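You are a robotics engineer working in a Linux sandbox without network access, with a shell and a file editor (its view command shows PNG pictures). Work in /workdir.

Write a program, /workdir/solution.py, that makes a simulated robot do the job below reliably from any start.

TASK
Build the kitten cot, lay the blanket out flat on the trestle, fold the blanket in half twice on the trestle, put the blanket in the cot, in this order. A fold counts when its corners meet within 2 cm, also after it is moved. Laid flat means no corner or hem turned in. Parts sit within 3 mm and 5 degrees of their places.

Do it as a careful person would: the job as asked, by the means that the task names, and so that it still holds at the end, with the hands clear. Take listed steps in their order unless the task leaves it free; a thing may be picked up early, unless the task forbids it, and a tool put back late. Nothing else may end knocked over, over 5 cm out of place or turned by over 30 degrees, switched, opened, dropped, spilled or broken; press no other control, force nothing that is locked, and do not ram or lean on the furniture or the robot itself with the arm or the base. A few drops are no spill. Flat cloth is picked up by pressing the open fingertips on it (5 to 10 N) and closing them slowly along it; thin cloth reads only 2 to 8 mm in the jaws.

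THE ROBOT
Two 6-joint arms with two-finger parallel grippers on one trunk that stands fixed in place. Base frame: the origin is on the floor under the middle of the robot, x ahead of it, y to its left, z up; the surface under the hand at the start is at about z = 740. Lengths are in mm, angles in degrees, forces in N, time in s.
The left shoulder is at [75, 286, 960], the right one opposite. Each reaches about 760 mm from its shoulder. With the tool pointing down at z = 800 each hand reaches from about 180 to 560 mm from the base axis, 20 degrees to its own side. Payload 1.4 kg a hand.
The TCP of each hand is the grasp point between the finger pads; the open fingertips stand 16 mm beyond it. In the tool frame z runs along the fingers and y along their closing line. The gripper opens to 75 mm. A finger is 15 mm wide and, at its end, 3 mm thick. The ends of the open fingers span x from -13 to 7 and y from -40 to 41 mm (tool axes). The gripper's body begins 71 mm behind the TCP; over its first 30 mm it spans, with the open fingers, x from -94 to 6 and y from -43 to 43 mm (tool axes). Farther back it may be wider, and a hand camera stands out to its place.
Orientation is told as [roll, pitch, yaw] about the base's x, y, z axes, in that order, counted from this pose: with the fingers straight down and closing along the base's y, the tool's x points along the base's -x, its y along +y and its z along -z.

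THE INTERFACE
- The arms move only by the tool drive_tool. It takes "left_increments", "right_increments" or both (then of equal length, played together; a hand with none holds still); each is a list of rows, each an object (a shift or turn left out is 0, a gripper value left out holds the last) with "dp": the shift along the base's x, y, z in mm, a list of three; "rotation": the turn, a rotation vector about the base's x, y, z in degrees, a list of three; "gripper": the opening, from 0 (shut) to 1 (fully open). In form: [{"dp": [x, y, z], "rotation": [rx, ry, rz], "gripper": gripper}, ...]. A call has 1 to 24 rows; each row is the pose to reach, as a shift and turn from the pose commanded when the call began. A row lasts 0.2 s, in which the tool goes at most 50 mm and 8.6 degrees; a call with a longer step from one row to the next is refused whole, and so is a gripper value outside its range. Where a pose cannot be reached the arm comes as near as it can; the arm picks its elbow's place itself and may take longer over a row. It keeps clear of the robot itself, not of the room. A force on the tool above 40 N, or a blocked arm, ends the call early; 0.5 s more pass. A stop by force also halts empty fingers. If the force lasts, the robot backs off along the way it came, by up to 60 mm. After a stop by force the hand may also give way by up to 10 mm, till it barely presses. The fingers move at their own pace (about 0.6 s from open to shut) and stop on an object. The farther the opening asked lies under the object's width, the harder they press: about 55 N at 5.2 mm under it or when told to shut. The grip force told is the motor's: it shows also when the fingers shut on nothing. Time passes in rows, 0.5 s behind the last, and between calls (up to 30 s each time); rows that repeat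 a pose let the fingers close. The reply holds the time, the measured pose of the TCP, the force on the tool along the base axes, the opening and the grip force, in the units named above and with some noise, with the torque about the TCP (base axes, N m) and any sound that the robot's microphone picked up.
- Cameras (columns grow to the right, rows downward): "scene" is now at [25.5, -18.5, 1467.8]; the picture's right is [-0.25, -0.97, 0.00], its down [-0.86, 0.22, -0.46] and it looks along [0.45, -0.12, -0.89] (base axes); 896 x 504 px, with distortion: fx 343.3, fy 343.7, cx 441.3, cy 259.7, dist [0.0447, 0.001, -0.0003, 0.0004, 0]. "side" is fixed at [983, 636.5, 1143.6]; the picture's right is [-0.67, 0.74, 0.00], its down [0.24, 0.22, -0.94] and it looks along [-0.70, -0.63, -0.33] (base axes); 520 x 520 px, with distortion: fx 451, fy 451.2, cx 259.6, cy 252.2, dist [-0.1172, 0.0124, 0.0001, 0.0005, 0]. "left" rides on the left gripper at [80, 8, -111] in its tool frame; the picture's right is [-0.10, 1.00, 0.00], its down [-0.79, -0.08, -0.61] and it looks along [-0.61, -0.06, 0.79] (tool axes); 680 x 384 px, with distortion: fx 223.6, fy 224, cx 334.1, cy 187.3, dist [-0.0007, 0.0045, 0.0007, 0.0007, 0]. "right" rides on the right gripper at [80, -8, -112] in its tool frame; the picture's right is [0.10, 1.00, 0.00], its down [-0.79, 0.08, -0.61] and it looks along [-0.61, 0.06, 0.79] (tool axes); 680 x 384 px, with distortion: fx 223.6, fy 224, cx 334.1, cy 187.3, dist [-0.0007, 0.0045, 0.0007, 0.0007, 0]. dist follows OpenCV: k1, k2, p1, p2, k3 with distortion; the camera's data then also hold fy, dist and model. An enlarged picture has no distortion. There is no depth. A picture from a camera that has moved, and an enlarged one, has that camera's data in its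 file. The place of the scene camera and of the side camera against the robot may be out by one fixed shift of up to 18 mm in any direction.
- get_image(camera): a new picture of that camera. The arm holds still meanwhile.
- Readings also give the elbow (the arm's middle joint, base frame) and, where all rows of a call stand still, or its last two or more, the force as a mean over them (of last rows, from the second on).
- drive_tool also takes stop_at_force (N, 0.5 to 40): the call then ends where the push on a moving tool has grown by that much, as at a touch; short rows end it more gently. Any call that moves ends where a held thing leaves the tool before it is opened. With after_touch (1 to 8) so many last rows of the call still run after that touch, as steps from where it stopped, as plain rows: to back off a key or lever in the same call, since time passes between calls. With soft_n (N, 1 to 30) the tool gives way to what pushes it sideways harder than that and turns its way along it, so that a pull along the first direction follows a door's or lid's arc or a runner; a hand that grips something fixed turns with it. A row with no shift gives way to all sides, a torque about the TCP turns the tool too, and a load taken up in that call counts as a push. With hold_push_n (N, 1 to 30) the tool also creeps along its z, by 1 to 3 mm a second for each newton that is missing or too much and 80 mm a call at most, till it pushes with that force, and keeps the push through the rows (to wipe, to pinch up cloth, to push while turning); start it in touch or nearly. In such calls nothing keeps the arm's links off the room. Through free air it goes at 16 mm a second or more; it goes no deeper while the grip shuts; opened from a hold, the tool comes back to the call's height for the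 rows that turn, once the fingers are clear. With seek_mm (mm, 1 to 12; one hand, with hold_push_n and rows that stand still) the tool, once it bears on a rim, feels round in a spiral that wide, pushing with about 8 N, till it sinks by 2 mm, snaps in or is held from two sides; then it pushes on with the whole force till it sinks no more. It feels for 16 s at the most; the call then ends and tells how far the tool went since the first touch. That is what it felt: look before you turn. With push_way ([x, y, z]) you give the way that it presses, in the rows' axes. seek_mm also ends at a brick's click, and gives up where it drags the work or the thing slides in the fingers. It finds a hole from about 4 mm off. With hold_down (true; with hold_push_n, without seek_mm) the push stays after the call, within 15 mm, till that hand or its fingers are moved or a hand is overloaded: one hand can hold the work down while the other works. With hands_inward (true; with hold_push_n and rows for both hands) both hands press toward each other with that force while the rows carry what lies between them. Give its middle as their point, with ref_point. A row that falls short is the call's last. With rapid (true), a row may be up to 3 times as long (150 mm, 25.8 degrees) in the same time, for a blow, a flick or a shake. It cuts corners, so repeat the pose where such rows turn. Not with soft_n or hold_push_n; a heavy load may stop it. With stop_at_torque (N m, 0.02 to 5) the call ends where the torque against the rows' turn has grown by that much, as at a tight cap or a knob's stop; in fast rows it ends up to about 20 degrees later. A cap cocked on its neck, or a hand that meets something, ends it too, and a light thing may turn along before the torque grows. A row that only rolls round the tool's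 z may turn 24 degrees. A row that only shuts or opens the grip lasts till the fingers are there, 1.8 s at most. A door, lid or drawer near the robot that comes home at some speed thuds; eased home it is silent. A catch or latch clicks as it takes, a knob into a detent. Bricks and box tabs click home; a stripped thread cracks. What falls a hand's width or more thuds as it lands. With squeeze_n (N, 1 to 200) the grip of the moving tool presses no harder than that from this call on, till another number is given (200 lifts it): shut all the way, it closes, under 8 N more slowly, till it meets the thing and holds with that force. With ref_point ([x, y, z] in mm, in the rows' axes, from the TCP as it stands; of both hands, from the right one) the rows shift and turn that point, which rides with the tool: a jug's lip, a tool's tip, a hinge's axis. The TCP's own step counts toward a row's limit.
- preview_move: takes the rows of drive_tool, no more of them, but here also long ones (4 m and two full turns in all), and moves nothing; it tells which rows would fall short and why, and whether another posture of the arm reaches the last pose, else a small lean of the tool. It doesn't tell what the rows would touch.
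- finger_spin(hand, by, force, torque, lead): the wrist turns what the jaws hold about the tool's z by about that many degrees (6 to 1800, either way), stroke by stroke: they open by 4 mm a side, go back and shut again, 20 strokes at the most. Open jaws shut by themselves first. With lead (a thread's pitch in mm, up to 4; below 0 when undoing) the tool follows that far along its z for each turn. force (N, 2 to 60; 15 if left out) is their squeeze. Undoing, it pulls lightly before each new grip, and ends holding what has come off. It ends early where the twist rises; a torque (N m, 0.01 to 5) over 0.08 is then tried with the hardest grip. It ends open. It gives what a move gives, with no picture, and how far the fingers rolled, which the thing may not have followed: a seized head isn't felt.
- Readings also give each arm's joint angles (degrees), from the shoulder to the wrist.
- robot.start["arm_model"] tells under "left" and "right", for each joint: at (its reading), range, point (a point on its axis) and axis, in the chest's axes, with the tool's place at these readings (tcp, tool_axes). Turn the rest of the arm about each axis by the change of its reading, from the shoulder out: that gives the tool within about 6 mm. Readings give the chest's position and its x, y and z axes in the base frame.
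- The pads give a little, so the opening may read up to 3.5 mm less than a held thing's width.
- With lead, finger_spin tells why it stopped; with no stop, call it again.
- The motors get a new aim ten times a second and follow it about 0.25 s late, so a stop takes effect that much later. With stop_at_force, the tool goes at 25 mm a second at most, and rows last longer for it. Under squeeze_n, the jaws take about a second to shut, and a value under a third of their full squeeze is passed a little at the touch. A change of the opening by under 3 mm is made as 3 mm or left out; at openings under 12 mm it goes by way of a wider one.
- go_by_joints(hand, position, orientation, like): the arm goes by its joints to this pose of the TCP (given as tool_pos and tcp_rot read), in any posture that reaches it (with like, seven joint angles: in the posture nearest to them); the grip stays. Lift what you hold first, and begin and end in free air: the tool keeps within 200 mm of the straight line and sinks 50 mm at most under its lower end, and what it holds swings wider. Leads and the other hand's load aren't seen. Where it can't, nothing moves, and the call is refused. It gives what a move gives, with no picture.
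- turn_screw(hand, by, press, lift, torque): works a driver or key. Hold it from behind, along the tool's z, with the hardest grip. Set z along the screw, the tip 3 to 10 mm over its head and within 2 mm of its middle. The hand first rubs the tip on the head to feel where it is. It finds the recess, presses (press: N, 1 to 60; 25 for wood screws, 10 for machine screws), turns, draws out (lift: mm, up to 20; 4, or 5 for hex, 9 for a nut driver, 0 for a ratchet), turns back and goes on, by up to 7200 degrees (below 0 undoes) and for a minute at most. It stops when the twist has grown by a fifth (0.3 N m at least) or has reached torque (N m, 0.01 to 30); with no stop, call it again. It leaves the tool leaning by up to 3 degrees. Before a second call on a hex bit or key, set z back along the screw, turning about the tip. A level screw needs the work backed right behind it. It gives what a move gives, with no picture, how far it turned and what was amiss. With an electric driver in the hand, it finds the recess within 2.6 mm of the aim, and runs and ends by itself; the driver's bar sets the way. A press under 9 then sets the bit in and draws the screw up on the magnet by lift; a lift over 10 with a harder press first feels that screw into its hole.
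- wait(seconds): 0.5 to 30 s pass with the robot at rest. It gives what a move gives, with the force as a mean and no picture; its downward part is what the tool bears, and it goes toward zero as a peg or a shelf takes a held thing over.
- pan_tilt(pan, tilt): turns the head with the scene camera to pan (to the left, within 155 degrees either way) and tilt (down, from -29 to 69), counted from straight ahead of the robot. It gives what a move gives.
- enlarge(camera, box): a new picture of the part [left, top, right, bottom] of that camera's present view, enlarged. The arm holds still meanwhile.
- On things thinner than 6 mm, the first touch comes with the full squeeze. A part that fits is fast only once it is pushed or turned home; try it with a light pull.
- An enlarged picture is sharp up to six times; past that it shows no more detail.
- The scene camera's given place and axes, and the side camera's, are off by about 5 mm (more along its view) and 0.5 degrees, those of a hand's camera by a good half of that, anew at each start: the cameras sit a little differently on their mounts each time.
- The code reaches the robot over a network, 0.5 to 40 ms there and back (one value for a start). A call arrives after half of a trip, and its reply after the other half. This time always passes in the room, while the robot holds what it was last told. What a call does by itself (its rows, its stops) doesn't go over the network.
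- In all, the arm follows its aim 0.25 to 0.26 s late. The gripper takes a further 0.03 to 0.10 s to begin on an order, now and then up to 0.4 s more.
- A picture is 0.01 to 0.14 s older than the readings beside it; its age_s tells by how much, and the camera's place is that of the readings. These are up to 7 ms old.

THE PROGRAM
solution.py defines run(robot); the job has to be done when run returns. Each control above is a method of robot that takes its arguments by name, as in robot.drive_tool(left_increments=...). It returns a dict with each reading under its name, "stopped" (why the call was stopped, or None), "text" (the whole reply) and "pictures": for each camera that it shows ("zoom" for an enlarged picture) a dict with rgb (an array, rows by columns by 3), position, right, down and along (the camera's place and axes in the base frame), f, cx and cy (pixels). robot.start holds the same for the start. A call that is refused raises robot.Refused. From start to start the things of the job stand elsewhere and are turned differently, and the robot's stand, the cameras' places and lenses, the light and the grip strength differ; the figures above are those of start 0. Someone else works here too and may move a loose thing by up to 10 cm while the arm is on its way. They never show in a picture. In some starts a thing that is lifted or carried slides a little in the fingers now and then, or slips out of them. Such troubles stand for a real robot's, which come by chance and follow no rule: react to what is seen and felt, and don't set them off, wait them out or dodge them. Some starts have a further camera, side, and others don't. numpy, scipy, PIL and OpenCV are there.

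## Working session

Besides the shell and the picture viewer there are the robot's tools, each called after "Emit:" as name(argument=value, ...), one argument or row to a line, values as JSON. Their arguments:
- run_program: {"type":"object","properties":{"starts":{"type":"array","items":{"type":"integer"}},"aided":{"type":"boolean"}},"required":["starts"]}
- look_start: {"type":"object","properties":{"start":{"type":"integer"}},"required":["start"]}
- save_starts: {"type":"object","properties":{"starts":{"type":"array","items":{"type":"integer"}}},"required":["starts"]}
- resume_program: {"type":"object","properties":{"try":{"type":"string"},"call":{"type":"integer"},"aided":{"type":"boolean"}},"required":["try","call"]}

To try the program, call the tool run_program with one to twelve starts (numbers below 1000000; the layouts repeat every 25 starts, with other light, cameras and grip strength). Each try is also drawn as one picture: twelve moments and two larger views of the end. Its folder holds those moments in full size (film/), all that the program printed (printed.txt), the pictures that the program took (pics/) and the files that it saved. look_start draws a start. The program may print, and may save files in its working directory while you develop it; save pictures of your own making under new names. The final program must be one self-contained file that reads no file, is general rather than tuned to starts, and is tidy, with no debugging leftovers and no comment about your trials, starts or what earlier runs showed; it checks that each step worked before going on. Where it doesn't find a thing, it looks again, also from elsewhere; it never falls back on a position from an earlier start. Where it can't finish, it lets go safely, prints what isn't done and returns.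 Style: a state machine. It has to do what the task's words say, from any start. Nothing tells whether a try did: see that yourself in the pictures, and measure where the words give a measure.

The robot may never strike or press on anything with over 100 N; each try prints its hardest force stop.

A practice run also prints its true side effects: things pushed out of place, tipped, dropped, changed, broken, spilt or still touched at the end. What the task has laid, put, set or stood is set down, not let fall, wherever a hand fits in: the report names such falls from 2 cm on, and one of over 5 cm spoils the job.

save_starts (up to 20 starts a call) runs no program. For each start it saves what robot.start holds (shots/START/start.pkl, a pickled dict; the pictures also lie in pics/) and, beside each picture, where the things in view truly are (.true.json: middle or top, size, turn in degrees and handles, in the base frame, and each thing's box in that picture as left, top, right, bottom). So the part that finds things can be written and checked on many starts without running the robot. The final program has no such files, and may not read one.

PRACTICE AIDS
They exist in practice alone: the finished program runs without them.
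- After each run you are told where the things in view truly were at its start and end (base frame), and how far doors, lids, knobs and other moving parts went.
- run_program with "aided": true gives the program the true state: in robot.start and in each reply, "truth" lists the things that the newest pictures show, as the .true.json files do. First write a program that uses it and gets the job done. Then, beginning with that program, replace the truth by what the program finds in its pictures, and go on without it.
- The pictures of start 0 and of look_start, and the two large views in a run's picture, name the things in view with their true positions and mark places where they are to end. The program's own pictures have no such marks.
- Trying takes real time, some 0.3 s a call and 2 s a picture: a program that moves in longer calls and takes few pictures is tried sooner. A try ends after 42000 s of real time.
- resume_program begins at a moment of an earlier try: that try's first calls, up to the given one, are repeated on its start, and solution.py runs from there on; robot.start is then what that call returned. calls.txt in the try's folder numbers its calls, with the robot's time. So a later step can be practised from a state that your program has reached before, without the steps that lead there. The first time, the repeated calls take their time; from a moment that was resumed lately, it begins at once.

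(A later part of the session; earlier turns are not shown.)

```bash
cd /workdir; cat src/h_cloth.py
```

```text
# ---------------------------------------------------------------- handling the blanket

LONG, SHORT = 520.0, 380.0
DIAGONAL = np.hypot(LONG, SHORT)
HEM = np.r_[block((-SHORT / 2, SHORT / 2), np.linspace(-LONG / 2, LONG / 2, 19), [0]),
            block(np.linspace(-SHORT / 2, SHORT / 2, 14), (-LONG / 2, -LONG / 3, LONG / 3, LONG / 2), [0])]
P = dict(mu=0.2, scoop=61, rise=15, step=7, floor=10, press=8, tension=12)


def trailing(length, laid, friction=0.3):
    """How far beyond a cloth's free end, and how high, it is held so that a part of it lies taut."""
    pull, hanging = friction * laid + 1e-3, length - laid
    return laid + pull * np.arcsinh(hanging / pull), np.hypot(hanging, pull) - pull


class Nip:
    """Where the fingers are to meet on the cloth, and from how far before and beyond that point along a heading.

    The finger beyond stands higher by a step, on the layers that the finger before is to scoop off the trestle.
    """

    flips = 0, 1

    def __init__(self, point, closing, before, beyond=0.0, care=(1, 0.7, 4), step=0.0, level=TABLE_Z):
        self.point, self.closing, self.care, self.step = at_height(point, level), closing, care, step
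        self.opening, self.back, self.up = before + beyond, (before - beyond) / 2, 2 + 0.8 * step * before / (before + beyond)

    def facing(self, way):
        """Counts the closing line from that end which is nearer to a heading, so that the cloth isn't twisted."""
        if abs(wrap(self.closing - way)) > 90:
            self.closing, self.back, self.step = self.closing + 180, -self.back, -self.step
        return self

    def nod(self, opening):
        return np.degrees(np.arcsin(self.step / max(opening, abs(self.step) + P["floor"])))

    def stations(self):
        """Above the cloth, open on it, and shut."""
        first, last = self.nod(self.opening), self.nod(0)
        return [Station(self.point + 85 * EZ, self.closing, first, (0.4, 0.2, 0.4), FREE, self.opening, 6, self.back, drop=60),
                Station(self.point + self.up * EZ, self.closing, first, self.care, pinching(first), self.opening, 4, self.back, 0),
                Station(self.point + self.up * EZ, self.closing, last, self.care, pinching(last), 20, 2, self.back / 2, 0, flips=self.flips)]

    def shutting(self, start, end, share):
        """The hand's pose, between the open and the shut one, when the jaws have gone a share of their way."""
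        first, now, last = (self.nod(opening * self.opening) for opening in (1, 1 - share, 0))
        pose, follow = (blend(start, end, (now - first) / (last - first)), (1.1, 1.1, 0.5)) if self.step else (start, 0.5)
        return shift(tip(start) + (self.point - tip(start)) * follow * share - tip(pose)) @ pose


def apex(rim, inward):
    """The middle of the tips that stick out at a corner of an outline."""
    along, across, _ = (rim @ turn(EZ, inward)).T
    across = across[along < along.min() + 20]
    return turn(EZ, inward) @ (along.min(), across.min() + np.ptp(across) / 2, TABLE_Z)


def corner_nip(point, inward, depth=44, **options):
    return Nip(point + depth * toward(inward), inward, depth + 14, **options)


def approaches(nips, later):
    return {hand: nip.stations() + (later[hand] if later else []) for hand, nip in nips.items()}


class Cloth:
    """Pinches, carries and lays the blanket."""

    def __init__(self, rig, scene):
        self.rig, self.scene = rig, scene
        self.flips, self.spot, self.run_up, self.pinning = {}, None, 0.0, False

    def at(self, away, left, up=0.0):
        return apply(self.spot, (away, left, up))

    def local(self, points):
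        return apply(inverse(self.spot), points)

    def way(self, degrees=0.0):
        return heading(self.spot[:3, 0]) + degrees

    def choose_spot(self, **moved):
        """Picks the place for the flat blanket: clear of the edges and of the things, in sight and near."""
        scene, eye = self.scene, self.rig.view.eye
        spots = scene.table @ np.concatenate([frame(turn(EZ, yaw), block(np.arange(-190, -60, 6), np.arange(-130, 260, 10), [0]))
                                              for yaw in range(-12, 13, 3)])
        points = apply(spots, HEM)
        edges = (scene.table_size / 2 + 5 - np.abs(apply(inverse(scene.table), points)[..., :2])).min(-1)
        over_beam = eye + (points - eye) * (eye[2] - 899) / (eye[2] - TABLE_Z)
        rooms = np.min([edges, scene.body.distance(over_beam - 30 * EZ) - 5, scene.room(points, **dict(moved, cot=None, rack=None)),
                        scene.room(points, **dict(moved, leaflet=None)) - 12], -1)
        scores = -(np.maximum(32 - rooms, 0) ** 2).sum(0) / 20 - 0.15 * norm(spots[:, :2, 3] - (250, -20))
        self.spot = spots[np.argmax(scores)]
        self.run_up = max(far for far in range(0, 61, 5)
                          if not far or scene.room(apply(self.spot, HEM[HEM[:, 0] > 150] + far * EX), **moved).min() > 3)
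        trace("spot", self.spot[:3, 3], self.way(), rooms[:, np.argmax(scores)], self.run_up)

    def look(self, region=None):
        if region is None:
            region = apply(self.spot, HEM * (1.1, 1.1, 1))
        self.scene.expect_blanket(region)
        self.scene.step_aside([hand for hand in HANDS if hand not in self.flips], region)
        outline = self.scene.find_blanket()
        trace("blanket", outline.area / LONG / SHORT, outline=outline)
        return outline

    def plan(self, stations, flips=None):
        cost, paths, flips = plan_paths(self.rig, stations, self.scene.boxes("table", "blanket"), flips,
                                        any(hand not in stations for hand in self.flips))
        if not np.isfinite(cost):
            raise Trouble("the blanket is out of reach")
        for hand in paths:
            if OTHER[hand] not in {**paths, **self.flips} and not self.pinning:
                self.scene.make_way(hand, paths[hand])
        return paths, flips

    def effort(self, nips, later=None):
        return plan_paths(self.rig, approaches(nips, later), self.scene.boxes("table", "blanket"), None,
                          any(hand not in nips for hand in self.flips))[0]

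    @contextlib.contextmanager
    def pinned(self, hand, point, way):
        """Holds the cloth down at a point meanwhile, with the shut fingers of a hand that leans toward a heading."""
        rig, offsets = self.rig, [(0, 0, 80), (0, 0, 45), (0, 0, 12), (60, 0, 100)] @ turn(EZ, way).T
        stations = [Station(point + offset, way, -36, (1, 1, 2), margin=2, give=0, flips=(1,)) for offset in offsets]
        above, near, down, clear = self.plan({hand: stations})[0][hand]
        rig.travel({hand: above}, self.scene.boxes(), {hand: 0}, more=True)
        rig.move({hand: near})
        free = rig.sag([hand])
        rig.move({hand: down}, bias=free, pace=0.4, more=True)
        rig.stay([hand], bias={hand: free[hand] + rig.lean(hand, -7 * EZ)}, rows=2, more=True)
        self.pinning = True
        try:
            yield
        finally:
            self.pinning = False
        rig.move({hand: [shift(30 * EZ) @ rig.pose(hand), clear]}, bias=free)

    def take(self, nips, later=None):
        if not self.pinch(nips, later):
            raise Trouble("the fingers got no good hold of the blanket")

    def pinch(self, nips, later=None):
        """Presses the open fingertips on the cloth, closes them slowly and lifts; later are stations to go on to."""
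        rig = self.rig
        paths, flips = self.plan(approaches(nips, later))
        downs = {hand: path[1] for hand, path in paths.items()}
        rig.travel({hand: path[0] for hand, path in paths.items()}, self.scene.boxes(),
                   {hand: nip.opening for hand, nip in nips.items()}, more=True)
        rig.move({hand: shift(22 * EZ) @ pose for hand, pose in downs.items()})
        rig.move(downs, bias=rig.sag(nips), more=True)
        free = {hand: rig.bias[hand] for hand in nips}

        def pressing():
            return {hand: free[hand] + rig.lean(hand, -P["press"] * EZ) for hand in nips}

        rig.stay(nips, bias=pressing(), rows=2)
        trace("pressed", [(tip(rig.pose(h)) - tip(rig.goal[h]), rig.goal[h][:3, 2]) for h in nips], peek=(self, nips))
        with contextlib.suppress(Stopped):
            for shares in itertools.pairwise(np.linspace(0, 1, 5)):
                rig.move({hand: nip.shutting(*paths[hand][1:3], shares[1]) for hand, nip in nips.items()},
                         {hand: nip.opening * np.subtract(1, shares) for hand, nip in nips.items()},
                         bias=pressing(), rows=2, more=shares[1] < 1)
                trace("closing", peek=(self, nips), quiet=not PEEK)
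        with contextlib.suppress(Stopped):
            if any(rig.opening[hand] for hand in nips):
                rig.stay(nips, dict.fromkeys(nips, 0))
        with contextlib.suppress(Stopped):
            rig.move({hand: shift(45 * EZ) @ rig.goal[hand] for hand in nips}, bias=free, pace=0.5)
        trace("pinched", [(h[0], rig.gap(h), (tip(rig.pose(h)) - nips[h].point).astype(int)) for h in nips], grips=(rig, nips))
        self.flips.update({hand: flips[hand] for hand in nips if 0.8 < rig.gap(hand) < 35 and not rig.opening[hand]})
        return all(hand in self.flips for hand in nips)

    def carry(self, stations, **options):
        self.rig.move(self.plan(stations, self.flips)[0], **options)
        if not options.get("more") and any(self.rig.gap(hand) < 0.8 for hand in stations):
            raise Trouble("the blanket slipped out")

    def line(self, course, **options):
        """Stations for both hands from rows of (away, span, up)."""
        return {hand: [Station(self.at(away, SIDE[hand] * span / 2, up), self.way(), **options)
                       for away, span, up in course] for hand in HANDS}

    def span(self):
        return norm(tip(self.rig.pose("left")) - tip(self.rig.pose("right")))

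    def stretch(self):
        """Lifts the blanket and parts the hands until it is taut between them; gives their distance."""
        rig = self.rig
        self.carry(self.line([(20, 300, 220), (0, max(self.span(), 350), 425)][int(self.span() > 300):]), pace=0.6)
        while True:
            across = tip(rig.goal["left"]) - tip(rig.goal["right"])
            if norm(across) > min(self.span() + 22, DIAGONAL):
                trace("taut", norm(across), self.span())
                return self.span()
            rig.move({hand: shift(20 * SIDE[hand] * unit(across)) @ rig.goal[hand] for hand in HANDS})

    def lay(self, hem, span, hanging):
        """Sets the hanging cloth's end down so far away, and draws the hands back and down to the near side of its place.

        The end keeps its curl and would turn under, so it is first trailed over the trestle to bend it outward.
        """
        rig, near = self.rig, max(14 - SHORT / 2, 73 - self.scene.body.distance(self.at(0, 0, 120)))
        trail = [trailing(hanging, share * hanging, P["mu"]) for share in (0.01, 0.1, 0.3, 0.45, 0.6, 0.75)]
        course = [(hem - 60, hanging + 45), (hem - 110, hanging), (hem - 110 - trail[2][0], trail[2][1])]
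        course += [(hem - 110, hanging + 15), (hem, hanging + 20)] + [(hem - back, up) for back, up in trail if hem - back > near]
        course += [(max(hem - hanging - 60, near), 10)] * int(hem - near > hanging - 30)
        paths = self.plan({hand: [Station(self.at(away, side * span / 2, up), self.way(-30 * side * (up < 100)), 15 * (up < 100),
                                          (0.3, 0.3, 0.3), opening=20, margin=12 if up > 100 else 4)
                                  for away, up in course] for hand, side in SIDE.items()}, self.flips)[0]
        rig.move({hand: path[0] for hand, path in paths.items()}, pace=0.4)
        rig.stay(paths, bias=rig.sag(paths, 0.7), rows=2, more=True)
        rig.move({hand: path[1:3] for hand, path in paths.items()}, pace=0.7)
        rig.move({hand: path[3:5] for hand, path in paths.items()}, pace=0.4)
        rig.move({hand: path[5:] for hand, path in paths.items()}, pace=0.5)
        trace("laid", [tip(self.rig.pose(h)).astype(int) for h in HANDS], hem, [self.local(tip(p[4])).astype(int) for p in paths.values()])

    def lower(self, paths, yielding):
        """Follows both hands' paths in stages; yielding tells by what share each gives way to the taut hem between them."""
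        rig, eased = self.rig, np.zeros(3)
        for part in (slice(0, 1), slice(1, 3), slice(3, None), slice(-1, None)):
            across = tip(rig.goal["left"]) - tip(rig.goal["right"])
            eased += max(norm(across) - self.span() - 5, 0) * unit(across)
            with contextlib.suppress(Short):
                rig.move({hand: shift(-SIDE[hand] * yielding[hand] * eased) @ path[part] for hand, path in paths.items()}, pace=0.35)
        trace("eased", eased)
        with contextlib.suppress(Short):
            rig.settle(HANDS, 4, 1)

    def let_go(self, strokes):
        """Opens hands and smooths the cloth out with them, each by a stroke."""
        rig, stations = self.rig, {}
        flips = {hand: self.flips[hand] for hand in strokes}
        for hand, stroke in strokes.items():
            closing, point = heading(rig.goal[hand][:3, 1]) + 180 * flips[hand], tip(rig.goal[hand])
            stations[hand] = [Station(point + share * stroke + up * EZ, closing, care=(0.4, 0.15, 0.15), opening=30, margin=2)
                              for share, up in ((1, 0), (1, 45), (0.6, 110))]
        paths = self.plan(stations, flips)[0]
        with contextlib.suppress(Stopped):
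            rig.move({hand: shift(unit(stroke)) @ rig.goal[hand] for hand, stroke in strokes.items()}, dict.fromkeys(strokes, 13), rows=2)
        rig.move({hand: shift(9 * unit(stroke)) @ rig.goal[hand] for hand, stroke in strokes.items()},
                 dict.fromkeys(strokes, (13, 30, 30)), rows=4, more=True)
        self.flips = {hand: flip for hand, flip in self.flips.items() if hand not in strokes}
        rig.move(paths, pace=0.5)

    def put_down(self):
        """Lowers what the hands still hold of the blanket onto the trestle, and takes them off it."""
        rig = self.rig
        self.flips = {hand: flip for hand, flip in self.flips.items() if 0.8 < rig.gap(hand) < 20}
        with contextlib.suppress(Trouble):
            if self.flips:
                height = max(tip(rig.goal[hand])[2] for hand in self.flips) - TABLE_Z
                if height > 70:
                    stations = self.line([(20, 260, max(height, 150)), (-90, 260, 60)])
                    self.carry({hand: stations[hand] for hand in self.flips}, pace=0.5, more=True)
                rig.move({hand: shift(np.clip(17 - height, -28, 0) * EZ) @ rig.goal[hand] for hand in self.flips}, pace=0.3, more=True)
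                self.let_go({hand: 15 * toward(heading(tip(rig.goal[hand]) - self.scene.heap[0][:3, 3])) for hand in self.flips})
        self.flips = {}
        for hand in HANDS:
            with contextlib.suppress(Trouble):
                rig.stay([hand], {hand: 40}, rows=3, more=True)
                rig.move({hand: shift(max(TABLE_Z + 90 - tip(rig.goal[hand])[2], 0) * EZ) @ rig.goal[hand]}, bias=unbiased([hand]))

    def nips(self, tips):
        return {hand: corner_nip(t.point, t.inward).facing(self.way()) for hand, t in tips.items()}

    def within_reach(self, choices):
        """The first of some choices of tips, by hand, that can be pinched; None if none can."""
        return next((tips for tips in choices if self.scene.room([t.point for t in tips.values()]).min() > 0
                     and self.effort(self.nips(tips)) < 25), None)

    def grab(self, tips, stirred=False):
        """Pinches up a tip of the outline with each hand named; where the cloth was stirred it looks for that tip anew."""
        for attempt in range(3):
            if attempt or stirred:
                seen = self.look().tips()
                tips = {hand: min(seen, key=lambda t: norm(t.point - old.point) - 40 * t.score)
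                        for hand, old in tips.items() if hand not in self.flips}
            if self.pinch(self.nips(tips), None if self.flips else self.line([(100, LONG, 400)])):
                return
        raise Trouble("the fingers got no hold of the blanket")


class Spreader:
    """Lays the blanket out flat."""

    def __init__(self, cloth):
        self.cloth, self.rig, self.scene = cloth, cloth.rig, cloth.scene
        self.rng = np.random.default_rng(0)

    def trail(self, hand, length):
        """Hangs the blanket from one hand and draws it aside, so that a corner that hangs so low lies in the open."""
        cloth, side = self.cloth, SIDE[hand]
        points = [at_height((tip(self.rig.goal[hand]) + cloth.at(-50, -150 * side)) / 2, TABLE_Z + 300)]
        points += [cloth.at(away, side * (aside * length - 145), up * length) for away, aside, up in
                   ((-80, 0, 0.83), (-80, 0, 1.06), (-70, 0.01, 1), (0, 0.41, 0.6), (30, 0.69, 0.59))]
        path = cloth.plan({hand: [Station(point, cloth.way(), care=(0.1, 0.15, 0.15)) for point in points]}, cloth.flips)[0][hand]
        self.rig.move({hand: path[:3]}, pace=0.6)
        self.rig.move({hand: path[3:]}, pace=0.4)

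    def take_top_layer(self, outline, way):
        """Pinches the blanket inside its outline, far out toward a heading, also in the cot; gives the hand that holds it."""
        cloth, scene, rim = self.cloth, self.scene, outline.points[:, :2].astype(np.float32)
        points = np.array([point for point in self.rng.uniform(outline.points.min(0), outline.points.max(0), (3000, 3))
                           if cv2.pointPolygonTest(rim, point[:2], True) > 28])
        points = points[np.argsort(-points @ toward(way))]
        on_table, in_cot = (outline.picture.raised(points, TABLE_Z + floor + 20) - 15 * EZ for floor in (0, COT_FLOOR))
        points = np.r_[on_table[scene.room(on_table) > 30], in_cot[scene.room(in_cot) < -45]]
        for point in points[(np.linspace(0, 0.95, 12) ** 3 * len(points)).astype(int)]:
            hand = min(HANDS, key=lambda hand: norm(point - ARM_BASE[hand]))
            nips = {hand: Nip(point, way, 22, 22, care=(0.2, 0.7, 4), level=point[2]).facing(cloth.way())}
            if cloth.effort(nips) < 15 and cloth.pinch(nips):
                return hand
        raise Trouble("the fingers got no hold of the blanket")

    def take_by_the_tail(self, outline, inside):
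        """Takes the blanket up with one hand, and its lowest corner with the other, which it names."""
        cloth = self.cloth
        tips = sorted(outline.tips(), key=lambda t: -norm(t.point - outline.points.mean(0)) - 200 * (t.score > 0.6)
                      - 3 * min(t.point[0] - 225, 0))
        first = not inside and cloth.within_reach({hand: t} for t in tips for hand in HANDS[::1 if cloth.local(t.point)[1] > 100 else -1])
        if first:
            cloth.grab(first)
        hand = min(first) if first else self.take_top_layer(outline, cloth.way(-45))
        for length in (630, 420):
            self.trail(hand, length)
            with contextlib.suppress(Unseen):
                tips = sorted(cloth.look().tips(), key=lambda t: -t.point @ toward(cloth.way(-100 * SIDE[hand])) - 80 * t.score)
                tail = cloth.within_reach({OTHER[hand]: t} for t in tips[:3])
                if tail:
                    cloth.grab(tail)
                    return OTHER[hand]
        raise Trouble("no corner of the blanket is within reach")

    def long_edges(self, tips, score=0.15):
        """The pairs of tips, by hand, that look like the ends of a long edge, the best first."""
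        pairs = [(a, b) for a, b in itertools.permutations(tips, 2) if min(a.score, b.score) >= score
                 and LONG - 70 < norm(a.point - b.point) < LONG + 25 and (a.point - b.point) @ self.cloth.spot[:3, 1] > 400]
        pairs.sort(key=lambda pair: max(LONG - 15 - norm(pair[0].point - pair[1].point), 0) / 20
                   - sum(t.score + self.cloth.local(t.point)[0] / 400 for t in pair))
        return [dict(zip(HANDS, pair)) for pair in pairs]

    def trade(self, outline, tips, newer, doubt):
        """Gives up a hold for the free corner from which a long hem runs to the other hand; names the hand that does so.

        doubt tells how much it counts against a trade that it gives up the newer hold, for the cloth twists about the older one.
        """
        cloth, holds = self.cloth, {hand: tip(self.rig.pose(hand)) for hand in HANDS}
        high = holds[newer][2] > TABLE_Z + 60

        def merit(hand, corner):
            hold = holds[OTHER[hand]]
            return (4 * max(outline.hem(corner.point, hold), high) + 1.5 * min(corner.score / 0.4, 1) - 4 * (corner.score < 0.04)
                    - np.interp(norm(corner.point - hold), (380, 450, 520, 600), (1, 0, 0, 1)) * (1.2 if high else 4.5) - doubt * (hand == newer))

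        choices = sorted(itertools.product(HANDS, tips), key=lambda choice: -merit(*choice))
        choice = cloth.within_reach({hand: corner} for hand, corner in choices[:4])
        if not choice:
            raise Trouble("no corner of the blanket is within reach")
        hand, = choice
        trace("trade", hand, choice[hand].point, choice[hand].score, merit(hand, choice[hand]))
        cloth.let_go({hand: 15 * toward(cloth.way(135 * SIDE[hand]))})
        cloth.grab(choice, high)
        return hand

    def lay_out(self, newer):
        """Lays the blanket down from both hands until they hold a long edge and it lies taut before them."""
        cloth, traders = self.cloth, [None, newer]
        for _ in range(7):
            span = cloth.stretch()
            hanging = np.interp(span, (400, 425, 520, 620), (500, 345, 391, 320))
            beyond = cloth.run_up if 425 < span < 520 else min(450 - cloth.spot[0, 3], cloth.run_up, 50)
            cloth.lay(SHORT / 2 + beyond, min(span + P["tension"], LONG + 20), hanging)
            outline, near = cloth.look(), cloth.local(tip(self.rig.goal["left"]))[0]
            if span > 425 and outline.area > 0.54 * LONG * SHORT:
                return cloth.let_go({hand: 15 * toward(cloth.way(135 * SIDE[hand])) for hand in HANDS})
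            traders.append(self.trade(outline, [t for t in outline.tips() if cloth.local(t.point)[0] > near + 110], traders[-1],
                                      6 if traders[-1] == traders[-2] else 0.1 if span > 590 else 2))
        raise Trouble("no long edge of the blanket was found")

    def spread(self, outline, afresh):
        """One round of laying the blanket out; afresh, it trusts no tip of the outline to be a single corner."""
        edge = not afresh and self.cloth.within_reach(self.long_edges(outline.tips(), 0.15 * (outline.area < 0.72 * LONG * SHORT))[:5])
        if edge:
            self.cloth.grab(edge)
        self.lay_out("left" if edge else self.take_by_the_tail(outline, afresh))
```

```bash
cd /workdir; cat dev/qq.py dev/pp.py; ls runs | tail -40 | tr '\n' ' '; df -h . | tail -1
```

```text
import sys; sys.path.insert(0,'/workdir/dev')
from lib import *
def qs(run):
    for f in sorted(glob.glob(f'/workdir/runs/{run}_start*/q*.pkl')):
        p,W,C=pickle.load(open(f,'rb')); t=np.arange(246)/245
        yield f.split('start')[1][:-4],pic(p),W[0,0]+np.dstack(np.meshgrid(t,t))@[W[0,1]-W[0,0],W[1,0]-W[0,0]],C
if __name__=='__main__':
  ims=[]
  for n,p,W,C in qs(sys.argv[1]):
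    if not eval(sys.argv[2]): continue
    try: K=layer_corners(p,W)
    except Trouble: K=W[0,:1]
    rgb=sample(p.rgb,p.pixels(W)); m=np.median(rgb[20:100,20:100,0]); im=np.ascontiguousarray(np.clip(200*(rgb/m)**float(os.environ.get('G',1)),0,255).astype(np.uint8)); B=np.array([W[0,1]-W[0,0],W[1,0]-W[0,0]])*9
    for q in K: cv2.drawMarker(im,tuple(int(v) for v in B@(q-W[0,0])),(0,255,255),cv2.MARKER_TILTED_CROSS,8,1)
    for q in C: cv2.circle(im,tuple(int(v) for v in B@(p.raised(q[None],W[0,0,2])[0]-W[0,0])),3,(255,255,0),1)
    tr=norm((C[:,None]-C)[...,:2]).max() if len(C) else 0
    ims.append(label(im[26:,26:].copy(),f'{n} {norm(K[:,None]-K).max():.0f}/{tr:.0f}'))
  print(len(ims)); mosaic(ims[:56],8)
import sys; sys.path.insert(0,'/workdir/dev')
from lib import *
# pp.py RUN tag cols width marks filter max
def peers(run,want):
    for f in sorted(glob.glob(f'/workdir/runs/{run}_start*/p[0-9]*.pkl')):
        tag,V,way,T=pickle.load(open(f,'rb'))
        if str(tag)==want:
            for side,tilt,c,p in V: yield f.split('start')[1][:-4],side,tilt,c,pic(p),way,np.array(T,float)
COL=[(255,0,0),(0,255,0),(0,0,255),(255,255,0)]
if __name__=='__main__':
    ims=[]
    for n,side,tilt,c,p,way,T in peers(*sys.argv[1:3]):
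        if not eval(sys.argv[6]): continue
        im=np.ascontiguousarray(u8(p))
        if sys.argv[5]=='1':
            for k,t in enumerate(T):
                x,y=p.pixels(t).astype(int); cv2.circle(im,(int(x),int(y)),5,COL[k],2)
        ims.append(label(cv2.resize(im[:,100:580],(int(sys.argv[4]),int(sys.argv[4])*385//480),interpolation=cv2.INTER_AREA),f'{n} {side} {tilt}'))
    print(len(ims)); mosaic(ims[:int(sys.argv[7])],int(sys.argv[3]))
125_start18 125_start19 125_start21 125_start24 126_start200 126_start201 126_start202 126_start204 126_start205 126_start207 126_start209 126_start210 126_start211 126_start212 126_start213 126_start214 127_start103 127_start106 127_start108 127_start116 127_start118 127_start202 127_start204 127_start207 127_start209 127_start213 127_start215 127_start223 128_start118 128_start119 128_start121 128_start200 128_start207 128_start211 128_start213 128_start216 128_start217 128_start220 128_start223 128_start224 /dev/vda        252G   31G   51G  38% /
```

```bash
cd /workdir; cat dev/tl.py; python3 dev/tl.py 128 | cut -c1-900
```

```text
import re,glob,sys,collections
# timeline of runs
tot=collections.Counter(); cnt=collections.Counter()
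AB=dict(MAKE_ROOM='R',SPREAD='S',FOLD_ONCE='f',FOLD_TWICE='F',DRAW_COT_NEAR='D',TUCK_IN='T',TIDY_UP='U',WITHDRAW='W')
for f in sorted(glob.glob(f'runs/{sys.argv[1]}_start*/log.txt')):
    row=f[14:].split('/')[0]+':'; last=None; t=0; tr=None
    for l in open(f):
        m=re.match(r'\[(\d+) t=([\d.]+)',l)
        if m: t=float(m[2]); n=m[1]
        m=re.search(r'STATE (\w+)',l)
        if m:
            if last: tot[last[0]]+=t-last[1]; cnt[last[0]]+=1
            last=m[1],t; row+=AB.get(m[1],'')
        if ' trade ' in l: row+='.'
        m=re.search(r'FOLD(1|2|COT) \[[^\]]*\] (.*)',l)
        if m and len(sys.argv)>2: row+='{'+re.sub(r', \d+\]',' ',m[2]).replace('[','').replace(', ',',').replace('  ',' ').strip()+'}'
        m=re.search(r'layers TRUE ([\d.]+) (\d)',l)
        if m: tr=float(m[1])
        m=re.search(r'mismatch \d \S+ ([\d.]+)',l)
        if m: row+=f'<{float(m[1]):.0f}/{tr:.0f}>'
        if l.startswith('TROUBLE'): row+=f' !{n}:'+l[8:].split('[')[0].strip()[-26:]+'! '
    print(row,int(t))
print({k:(cnt[k],int(v/cnt[k])) for k,v in tot.items()})
118: !32:the hands can't meet!  !36:the hands can't meet!  !37:the hands can't meet!  !39:the hands can't meet!  !41:the hands can't meet!  !42:the hands can't meet!  !44:the hands can't meet!  !45:the hands can't meet!  !47:the hands can't meet!  !49:the hands can't meet!  !50:the hands can't meet!  !52:the hands can't meet!  !53:the hands can't meet!  !55:the hands can't meet!  !56:the hands can't meet!  130
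119:RS.Sf<15/15><3/4>F<17/18><26/0>DDT<18/21><9/0>UW 690
121:RSS.SSf<21/19>S.f<1/14>S.f<14/15><1/10>F<22/21>S..... 1153
200:RS !185:se is now the measured one! S....Sf<14/13><16/9>F<13/13><34/0>DDT<13/15><5/0>UW 841
207:RS.SSSf<1/11>S.f<18/19><1/9>F !370:se is now the measured one! S....S.SSf<1/20> 1170
211:RS..SSf<18/19><1/9>F<20/20>S..f<1/18>S.f<1/14>S.f<14/15><1/6>F<23/23>S... 1363
213:RS.f<15/15><8/8>F !250:a pose was out of reach! S...Sf<24/24>S.f<20/21>S !467:se is now the measured one! S !487:he blanket is within reach! S.f<13/14><3/4>F<21/24>S.... 1378
216:RS.SSf<7/10>S...f<13/14><4/6>F<30/28>S..Sf<0/10>S. 1260
217:RS...SSSf<1/20>S.Sf<1/94>S.Sf<57/66>S. 1187
220: !172:does not go into the posts! RS...f<1/19>S.f<0/14>S.f<16/17><1/16>F<31/31>S.f<0/16> 1151
223:RS.SSSf<31/53>S.SSSf<31/32>S...SSf<1/88>S. 1284
224:RSSS..SSf<19/22><2/11>F !380:he blanket is not in sight! F !398:he blanket is not in sight! S.f<0/99>S..... 1226
{'FETCH_BOARD': (23, 27), 'PASS_BOARD': (59, 9), 'INSERT_BOARD': (23, 47), 'CHECK_BOARD': (22, 3), 'MAKE_ROOM': (11, 34), 'INSPECT': (126, 2), 'SPREAD': (73, 96), 'FOLD_ONCE': (31, 33), 'CHECK_HALF': (29, 3), 'FOLD_TWICE': (12, 43), 'CHECK_QUARTER': (8, 3), 'DRAW_COT_NEAR': (4, 24), 'TUCK_IN': (2, 56), 'CHECK_BED': (2, 4), 'TIDY_UP': (2, 47)}
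```

```bash
cd /workdir; grep -n "def fold_state" -A22 dev/lib.py; for r in 125 126 128; do grep -H "FOLD[12C]" runs/${r}_start*/log.txt | sed 's/runs\///; s/\/log.txt:\[[0-9]* t=[0-9.]*[^]]*\]//' | awk '{printf "%s\n",$0}' | grep -B1 "FOLD2\|FOLDCOT" | grep -v '^--' | cut -c1-170; done
```

```text
242:def fold_state(c,o,tag):
243-    """offsets from the bottom corner: along the long side outward, across outward, height"""
244-    C=np.array(SPY[0].T['blanket']['own_corners'],float); way=c.way() if tag!='COT' else heading(c.scene.cot[:3,1]*np.sign(c.scene.cot[0,1])); R=rectangle(o,way); sides=norm(np.roll(R,-1,0)-R).astype(int)
245-    u=unit(R[1]+R[0]-R[2]-R[3]); A=np.array([u,np.cross(EZ,u),EZ]).T; rel=lambda i,j:((C[c.ids[i]]-at_height(C[c.ids[j]],740))@A).round().astype(int).tolist()
246-    if tag=='FLAT': c.ids=[int(np.argmin(norm(C-r))) for r in R]; D=(C[c.ids]-R)[:,:2]; c.off=np.r_[np.median(D,0),0]; log('FOLD0',sides,norm(D-np.median(D,0)).astype(int),C[c.ids,2].astype(int)-740,SPY[0].T['blanket']['lies_open']); return R
247-    if tag=='1': log('FOLD1',sides,'A',rel(3,2),'B',rel(0,1))
248-    else: log('FOLD'+tag,sides,rel(0,1),rel(3,1),rel(2,1),'max',int(max(norm((a-b)[:2]) for a in C for b in C)))
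249-    pickle.dump((tag,[{**o.picture.__dict__,'rgb':u8(o.picture)}],R,C[c.ids]),open(f'z{SPY[0].n:04d}.pkl','wb'))
250-    return R
251-FOLDER=[None]
252-def whole(robot,first='FETCH_BOARD'):
253-    g,sc=prepared(robot); j=Job(robot); j.rig,j.scene,j.homes=g,sc,dict(cot=sc.cot,rack=sc.rack,leaflet=sc.leaflet); j.builder,j.cloth=Builder(g,sc),Cloth(g,sc); j.spreader,j.folder=Spreader(j.cloth),Folder(j.cloth)
254-    if first=='MAKE_ROOM': no_build()
255-    j.run(State[first]); return j
256-def again(robot,run,call):
257-    g,j,st=restore(robot,f'/workdir/runs/{run}_start{start_no()}/cp{call}.pkl'); j.begun[st]-=1; return j,st
258-class _Old(pickle.Unpickler):
259-    def find_class(s,m,n): return (lambda v:next((x for x in State if x.task==v[0]),State.INSPECT)) if n=='State' else super().find_class(m,n)
260-def again(robot,run,call):
261-    d=f'/workdir/runs/{run}_start{start_no()}'; g,j,st=_Old(open(f'{d}/cp{call}.pkl','rb')).load(); g.robot=robot; robot.t=g.reading['t']; robot.n=call; open('start.pkl','wb').write(open(d+'/start.pkl','rb').read())
262-    robot.start['pictures']={'scene':0,'left':0,'right':0,**pickle.load(open(d+'/start.pkl','rb'))['pictures']}
263-    j.begun={**dict.fromkeys(State,0),**j.begun}; j.setbacks={**dict.fromkeys(State,0),**j.setbacks}; j.begun[st]-=1
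264-    if not isinstance(j.setbacks,dict): j.setbacks=dict.fromkeys(State,0); j.due=st; j.spreader.shortfall=15.
125_start10/log.txt:FOLD1 [198 532 193 515] A [21, 5, 8] B [10, 8, 7]
125_start10/log.txt:FOLD2 [199 267 213 256] [8, 7, 9] [5, 1, 18] [2, -10, 23] max 17
125_start10/log.txt:FOLD2 [198 263 211 256] [8, 8, 9] [5, 0, 19] [1, -10, 22] max 19
125_start10/log.txt:FOLDCOT [224 275 208 264] [16, 0, 36] [17, -15, 46] [4, -15, 50] max 22
125_start10/log.txt:FOLD1 [198 530 195 519] A [16, -2, 9] B [7, 3, 5]
125_start10/log.txt:FOLD2 [210 274 213 257] [8, 5, 6] [5, 18, 17] [-13, 7, 27] max 21
125_start10/log.txt:FOLDCOT [218 270 215 275] [10, 2, 36] [12, 9, 44] [-15, 5, 56] max 27
125_start104/log.txt:FOLD1 [207 519 198 522] A [5, -1, 10] B [-3, 10, 26]
125_start104/log.txt:FOLD2 [212 271 216 255] [0, 18, 11] [14, 14, 16] [-8, 15, 22] max 22
125_start104/log.txt:FOLD2 [208 267 214 259] [0, 19, 12] [13, 15, 16] [-7, 15, 22] max 20
125_start104/log.txt:FOLDCOT [210 284 214 268] [11, 2, 38] [20, -4, 55] [0, 5, 50] max 21
125_start117/log.txt:FOLD1 [195 519 198 523] A [9, -7, 9] B [1, -8, 17]
125_start117/log.txt:FOLD2 [216 278 221 255] [0, -7, 9] [15, 2, 18] [-5, 4, 31] max 20
125_start117/log.txt:FOLD2 [214 272 221 255] [2, -7, 9] [15, 2, 19] [-4, 3, 32] max 18
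125_start117/log.txt:FOLDCOT [214 278 230 268] [3, -15, 37] [19, -13, 46] [0, 3, 55] max 25
125_start117/log.txt:FOLD1 [178 524 189 516] A [43, -82, 13] B [8, -41, 20]
125_start117/log.txt:FOLD2 [212 262 210 262] [0, 22, 6] [-88, -150, 14] [-13, 20, 14] max 193
125_start117/log.txt:FOLD2 [209 259 209 259] [-1, 22, 7] [-86, -152, 14] [-12, 19, 14] max 193
125_start117/log.txt:FOLDCOT [219 245 224 262] [182, 93, 31] [125, -114, 32] [172, 82, 41] max 214
125_start120/log.txt:FOLD1 [194 533 201 520] A [18, -5, 19] B [7, 4, 20]
125_start120/log.txt:FOLD2 [207 264 213 260] [4, 6, 10] [2, 24, 13] [-17, 12, 23] max 24
125_start120/log.txt:FOLD2 [206 261 211 262] [4, 7, 10] [1, 23, 12] [-17, 10, 23] max 23
125_start120/log.txt:FOLDCOT [211 258 237 263] [72, 150, 42] [72, 161, 49] [57, 161, 50] max 176
125_start120/log.txt:FOLD1 [200 522 196 522] A [14, -3, 10] B [4, -1, 8]
125_start120/log.txt:FOLD2 [226 289 218 257] [4, -2, 8] [35, 3, 3] [5, 9, 22] max 35
125_start120/log.txt:FOLD2 [223 283 214 258] [5, -2, 8] [35, 5, 3] [6, 9, 23] max 35
125_start120/log.txt:FOLDCOT [214 303 228 290] [3, -4, 36] [32, -23, 64] [7, 8, 55] max 40
125_start122/log.txt:FOLD1 [193 519 196 522] A [11, 0, 16] B [0, 8, 22]
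125_start122/log.txt:FOLD2 [213 265 217 259] [2, 13, 12] [11, 14, 20] [-5, 17, 23] max 18
125_start122/log.txt:FOLD2 [204 259 213 260] [0, 12, 12] [9, 14, 20] [-7, 15, 23] max 16
125_start122/log.txt:FOLDCOT [200 270 220 260] [204, 118, 35] [211, 114, 41] [191, 124, 44] max 239
125_start15/log.txt:FOLD1 [203 523 199 524] A [7, -7, 9] B [1, 3, 8]
125_start15/log.txt:FOLD2 [210 279 217 250] [0, 3, 8] [13, 5, 12] [-10, -1, 30] max 23
125_start15/log.txt:FOLD2 [206 272 215 254] [0, 4, 8] [14, 6, 12] [-9, -1, 30] max 24
125_start15/log.txt:FOLDCOT [214 280 220 261] [2, -2, 37] [13, -3, 58] [0, 2, 60] max 13
125_start16/log.txt:FOLD1 [197 530 195 520] A [11, -2, 11] B [7, -1, 8]
125_start16/log.txt:FOLD2 [215 265 211 253] [5, -1, 8] [6, 13, 13] [-9, 5, 31] max 17
125_start16/log.txt:FOLD2 [209 258 209 257] [5, 0, 8] [5, 13, 14] [-9, 4, 31] max 16
125_start16/log.txt:FOLDCOT [215 275 214 270] [9, -11, 32] [11, 4, 48] [-5, 4, 59] max 20
125_start16/log.txt:FOLD1 [199 523 190 522] A [20, -12, 27] B [4, -2, 9]
125_start16/log.txt:FOLD2 [218 268 212 257] [3, -1, 8] [10, 11, 15] [-12, 8, 27] max 22
125_start16/log.txt:FOLD2 [215 265 210 257] [3, -3, 8] [10, 10, 16] [-12, 7, 27] max 22
125_start16/log.txt:FOLDCOT [222 278 214 286] [0, -8, 37] [3, 3, 46] [-12, 6, 53] max 18
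125_start18/log.txt:FOLD1 [192 531 195 523] A [18, -4, 17] B [7, 0, 8]
125_start18/log.txt:FOLD2 [211 267 214 253] [6, 5, 9] [4, 20, 15] [-7, 14, 20] max 20
125_start18/log.txt:FOLD2 [213 258 212 257] [6, 4, 9] [5, 17, 16] [-8, 10, 20] max 17
125_start18/log.txt:FOLDCOT [208 279 214 274] [9, -15, 38] [8, -7, 50] [-4, -1, 50] max 19
125_start18/log.txt:FOLD1 [193 533 193 520] A [19, 7, 13] B [8, 6, 8]
125_start18/log.txt:FOLD2 [200 261 211 257] [6, 7, 8] [8, 15, 22] [-6, 6, 28] max 17
125_start18/log.txt:FOLD2 [202 260 209 257] [6, 7, 8] [7, 15, 21] [-3, -2, 26] max 20
125_start18/log.txt:FOLDCOT [215 273 209 273] [8, 4, 36] [9, 9, 48] [-2, 1, 52] max 13
125_start19/log.txt:FOLD1 [207 527 192 518] A [17, 9, 8] B [-2, 15, 24]
125_start19/log.txt:FOLD2 [205 265 210 254] [4, 17, 12] [5, 21, 21] [-11, 13, 22] max 21
125_start19/log.txt:FOLD2 [200 259 208 258] [2, 18, 11] [3, 22, 20] [-11, 10, 22] max 21
125_start19/log.txt:FOLDCOT [200 261 222 265] [210, 116, 31] [212, 116, 42] [192, 116, 47] max 242
125_start19/log.txt:FOLD1 [194 525 192 530] A [17, 5, 8] B [2, 8, 8]
125_start19/log.txt:FOLD2 [203 281 213 256] [2, 8, 8] [18, 6, 20] [-1, 6, 21] max 19
125_start19/log.txt:FOLD2 [199 273 209 257] [1, 8, 8] [17, 8, 21] [-2, 5, 21] max 19
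125_start19/log.txt:FOLDCOT [208 274 208 268] [2, 8, 35] [15, 4, 45] [-7, 5, 54] max 22
125_start21/log.txt:FOLD1 [193 524 202 520] A [9, -4, 15] B [1, 13, 10]
125_start21/log.txt:FOLD2 [211 281 217 258] [0, 13, 6] [25, 12, 4] [1, 12, 32] max 27
125_start21/log.txt:FOLD2 [207 276 215 258] [0, 13, 6] [24, 13, 5] [0, 11, 32] max 27
125_start21/log.txt:FOLDCOT [220 285 229 285] [10, 2, 35] [29, 2, 54] [2, 16, 52] max 29
125_start21/log.txt:FOLD1 [192 526 198 519] A [7, -5, 9] B [1, 2, 8]
125_start21/log.txt:FOLD2 [212 265 212 256] [0, 1, 9] [7, 7, 19] [-15, 3, 24] max 22
125_start21/log.txt:FOLD2 [212 264 210 255] [1, 1, 9] [8, 6, 21] [-14, 1, 25] max 22
125_start21/log.txt:FOLDCOT [218 274 215 253] [5, -9, 36] [7, -1, 45] [-18, 3, 56] max 26
125_start24/log.txt:FOLD1 [198 531 198 522] A [42, -19, 9] B [9, 4, 17]
125_start24/log.txt:FOLD2 [202 261 209 255] [7, 3, 11] [-99, -104, 14] [-4, -4, 29] max 150
126_start200/log.txt:FOLD1 [197 530 198 515] A [27, -15, 18] B [12, -8, 15]
126_start200/log.txt:FOLD2 [209 262 213 252] [9, -8, 15] [-11, -4, 34] [-7, -8, 41] max 20
126_start200/log.txt:FOLD2 [201 256 210 258] [9, -8, 16] [-12, -6, 36] [-8, -9, 44] max 20
126_start200/log.txt:FOLDCOT [230 299 208 267] [10, -30, 48] [17, -40, 71] [2, -24, 56] max 44
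126_start200/log.txt:FOLD1 [187 520 197 523] A [14, 2, 16] B [11, 2, 14]
126_start200/log.txt:FOLD2 [191 268 214 258] [9, 6, 11] [7, 3, 26] [-5, -10, 25] max 20
126_start200/log.txt:FOLD2 [190 261 209 257] [8, 7, 11] [8, 4, 25] [-4, -11, 26] max 22
126_start200/log.txt:FOLDCOT [215 289 213 273] [8, -2, 52] [10, -16, 64] [0, -22, 63] max 22
126_start201/log.txt:FOLD1 [198 532 199 519] A [19, 0, 10] B [7, 9, 16]
126_start201/log.txt:FOLD2 [196 275 216 254] [5, 11, 10] [21, 14, 19] [-5, 8, 22] max 27
126_start201/log.txt:FOLD2 [197 273 213 255] [5, 11, 10] [20, 14, 19] [-6, 5, 22] max 27
126_start201/log.txt:FOLD2 [198 271 212 254] [5, 12, 10] [19, 14, 19] [-7, 4, 22] max 28
126_start201/log.txt:FOLDCOT [211 285 216 271] [9, 8, 38] [18, 7, 57] [-3, 7, 50] max 21
126_start201/log.txt:FOLDCOT [210 280 216 273] [8, 9, 36] [17, 6, 54] [-4, 7, 49] max 21
126_start205/log.txt:FOLD1 [192 520 199 525] A [12, 2, 8] B [1, 15, 4]
126_start205/log.txt:FOLD2 [197 271 217 253] [3, 18, 6] [16, 11, 15] [-1, -1, 29] max 21
126_start205/log.txt:FOLD2 [193 269 216 256] [2, 18, 6] [16, 10, 17] [-2, -3, 29] max 22
126_start205/log.txt:FOLDCOT [216 286 217 271] [4, 7, 34] [16, -6, 54] [-1, -4, 58] max 17
126_start205/log.txt:FOLD1 [200 532 199 518] A [13, -7, 9] B [8, -2, 8]
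126_start205/log.txt:FOLD2 [204 257 213 259] [6, 2, 8] [0, 12, 20] [-7, 4, 22] max 13
126_start205/log.txt:FOLD2 [204 254 210 259] [6, 1, 9] [1, 8, 20] [-6, 0, 23] max 12
126_start205/log.txt:FOLDCOT [215 270 212 294] [1, -6, 37] [1, -2, 42] [-8, -2, 50] max 9
126_start205/log.txt:FOLDCOT [219 272 212 297] [2, -6, 37] [1, -1, 42] [-7, -1, 50] max 10
126_start209/log.txt:FOLD1 [191 532 201 519] A [17, -6, 18] B [5, 0, 8]
126_start209/log.txt:FOLD2 [200 269 212 253] [4, 0, 9] [11, 8, 10] [-7, -3, 26] max 21
126_start209/log.txt:FOLD2 [201 265 211 258] [3, 1, 9] [10, 9, 11] [-6, -3, 27] max 20
126_start209/log.txt:FOLDCOT [202 279 221 276] [8, -5, 32] [13, -7, 37] [-7, -5, 57] max 20
126_start209/log.txt:FOLDCOT [204 269 221 286] [7, -4, 31] [12, -6, 35] [-7, -5, 57] max 19
126_start210/log.txt:FOLD1 [205 526 186 517] A [37, -19, 39] B [10, 9, 17]
126_start210/log.txt:FOLD2 [188 259 197 254] [6, 10, 17] [-140, -213, 3] [-2, -5, 16] max 266
126_start210/log.txt:FOLD2 [195 245 194 255] [5, 10, 18] [-128, -222, 3] [-2, -5, 16] max 267
126_start210/log.txt:FOLDCOT [259 242 114 307] [18, 7, 40] [-82, -278, 31] [17, -21, 52] max 301
126_start211/log.txt:FOLD1 [202 532 199 510] A [19, -8, 21] B [5, 7, 23]
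126_start211/log.txt:FOLD2 [208 278 214 257] [10, 11, 9] [35, 13, 7] [5, 10, 22] max 37
126_start211/log.txt:FOLD2 [201 270 213 257] [9, 11, 10] [34, 14, 8] [5, 10, 22] max 36
126_start211/log.txt:FOLDCOT [210 291 211 268] [10, 6, 37] [24, -1, 60] [5, 2, 49] max 24
126_start211/log.txt:FOLDCOT [210 283 210 267] [10, 5, 36] [24, -1, 56] [5, 2, 48] max 24
126_start212/log.txt:FOLD1 [193 532 198 518] A [12, 4, 7] B [1, 10, 22]
126_start212/log.txt:FOLD2 [200 264 212 260] [5, 13, 15] [10, 10, 26] [-1, -2, 21] max 16
126_start212/log.txt:FOLD2 [196 259 210 260] [3, 12, 16] [10, 9, 26] [-2, -3, 21] max 17
126_start212/log.txt:FOLDCOT [203 270 203 271] [10, 10, 43] [14, 8, 52] [0, -2, 50] max 17
126_start212/log.txt:FOLD1 [195 536 198 520] A [20, 0, 9] B [11, -4, 19]
126_start212/log.txt:FOLD2 [212 262 217 259] [9, -3, 13] [-8, 6, 20] [-7, -13, 32] max 19
126_start212/log.txt:FOLD2 [209 260 214 260] [9, -2, 13] [-7, 6, 20] [-5, -13, 32] max 19
126_start212/log.txt:FOLDCOT [209 274 225 271] [15, -15, 42] [4, -6, 47] [0, -9, 58] max 21
126_start212/log.txt:FOLDCOT [211 269 229 270] [16, -15, 37] [5, -6, 45] [2, -9, 57] max 21
126_start213/log.txt:FOLD1 [195 537 189 517] A [17, -7, 9] B [9, 5, 10]
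126_start213/log.txt:FOLD2 [206 270 210 260] [9, 6, 10] [-4, 18, 19] [-3, 7, 24] max 18
126_start213/log.txt:FOLD2 [204 266 208 261] [10, 6, 10] [-3, 18, 19] [-3, 5, 25] max 18
126_start213/log.txt:FOLDCOT [212 276 213 276] [13, -5, 45] [13, 2, 51] [3, -1, 53] max 14
126_start213/log.txt:FOLDCOT [215 280 212 278] [13, -5, 43] [13, 2, 49] [3, -1, 51] max 14
126_start214/log.txt:FOLD1 [205 534 196 518] A [26, 15, 10] B [17, -12, 8]
126_start214/log.txt:FOLD2 [205 269 207 261] [16, -9, 7] [10, -1, 20] [11, -22, 23] max 24
126_start214/log.txt:FOLD2 [202 262 205 259] [17, -8, 7] [10, 0, 20] [11, -21, 23] max 24
126_start214/log.txt:FOLDCOT [208 290 209 266] [15, -15, 50] [17, -13, 64] [9, -26, 65] max 27
126_start214/log.txt:FOLDCOT [206 297 210 273] [16, -14, 49] [18, -13, 63] [10, -27, 64] max 28
128_start119/log.txt:FOLD1 [202 528 196 523] A [14, -5, 18] B [4, 0, 23]
128_start119/log.txt:FOLD2 [205 267 209 254] [4, -1, 15] [-2, 5, 18] [-14, -2, 26] max 18
128_start119/log.txt:FOLDCOT [217 280 218 263] [3, -7, 36] [4, -11, 45] [-15, -3, 57] max 20
128_start119/log.txt:FOLDCOT [217 272 215 267] [3, -7, 35] [4, -11, 42] [-15, -3, 56] max 20
128_start121/log.txt:FOLD1 [191 526 201 519] A [14, 4, 12] B [1, 10, 10]
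128_start121/log.txt:FOLD2 [195 260 211 259] [2, 10, 10] [4, 6, 17] [-1, -11, 26] max 21
128_start200/log.txt:FOLD1 [195 524 199 520] A [13, -2, 11] B [6, -7, 23]
128_start200/log.txt:FOLD2 [216 264 213 258] [5, -3, 14] [-3, 7, 23] [-7, -1, 30] max 13
128_start200/log.txt:FOLDCOT [209 269 216 270] [4, -11, 37] [-2, -6, 40] [-9, -4, 55] max 14
128_start200/log.txt:FOLDCOT [210 265 215 269] [4, -11, 36] [-1, -6, 40] [-8, -4, 55] max 13
128_start211/log.txt:FOLD1 [193 529 199 521] A [18, -6, 20] B [8, 4, 8]
128_start211/log.txt:FOLD2 [206 262 213 260] [6, 3, 8] [8, 7, 13] [-10, -2, 22] max 20
128_start211/log.txt:FOLD1 [198 533 198 520] A [14, -4, 9] B [5, 4, 7]
128_start211/log.txt:FOLD2 [204 266 213 254] [2, 2, 8] [3, 10, 16] [-14, -5, 29] max 22
128_start213/log.txt:FOLD1 [193 523 199 523] A [13, -5, 9] B [4, 1, 8]
128_start213/log.txt:FOLD2 [204 276 210 251] [2, -1, 8] [20, -13, 19] [4, -9, 23] max 23
128_start216/log.txt:FOLD1 [199 529 197 521] A [14, -3, 9] B [6, 2, 15]
128_start216/log.txt:FOLD2 [205 280 212 252] [0, 0, 16] [11, 6, 22] [-16, -3, 33] max 28
128_start220/log.txt:FOLD1 [198 528 194 518] A [15, 9, 15] B [2, 16, 15]
128_start220/log.txt:FOLD2 [199 269 202 256] [4, 16, 15] [2, 8, 17] [-3, -14, 24] max 30
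```

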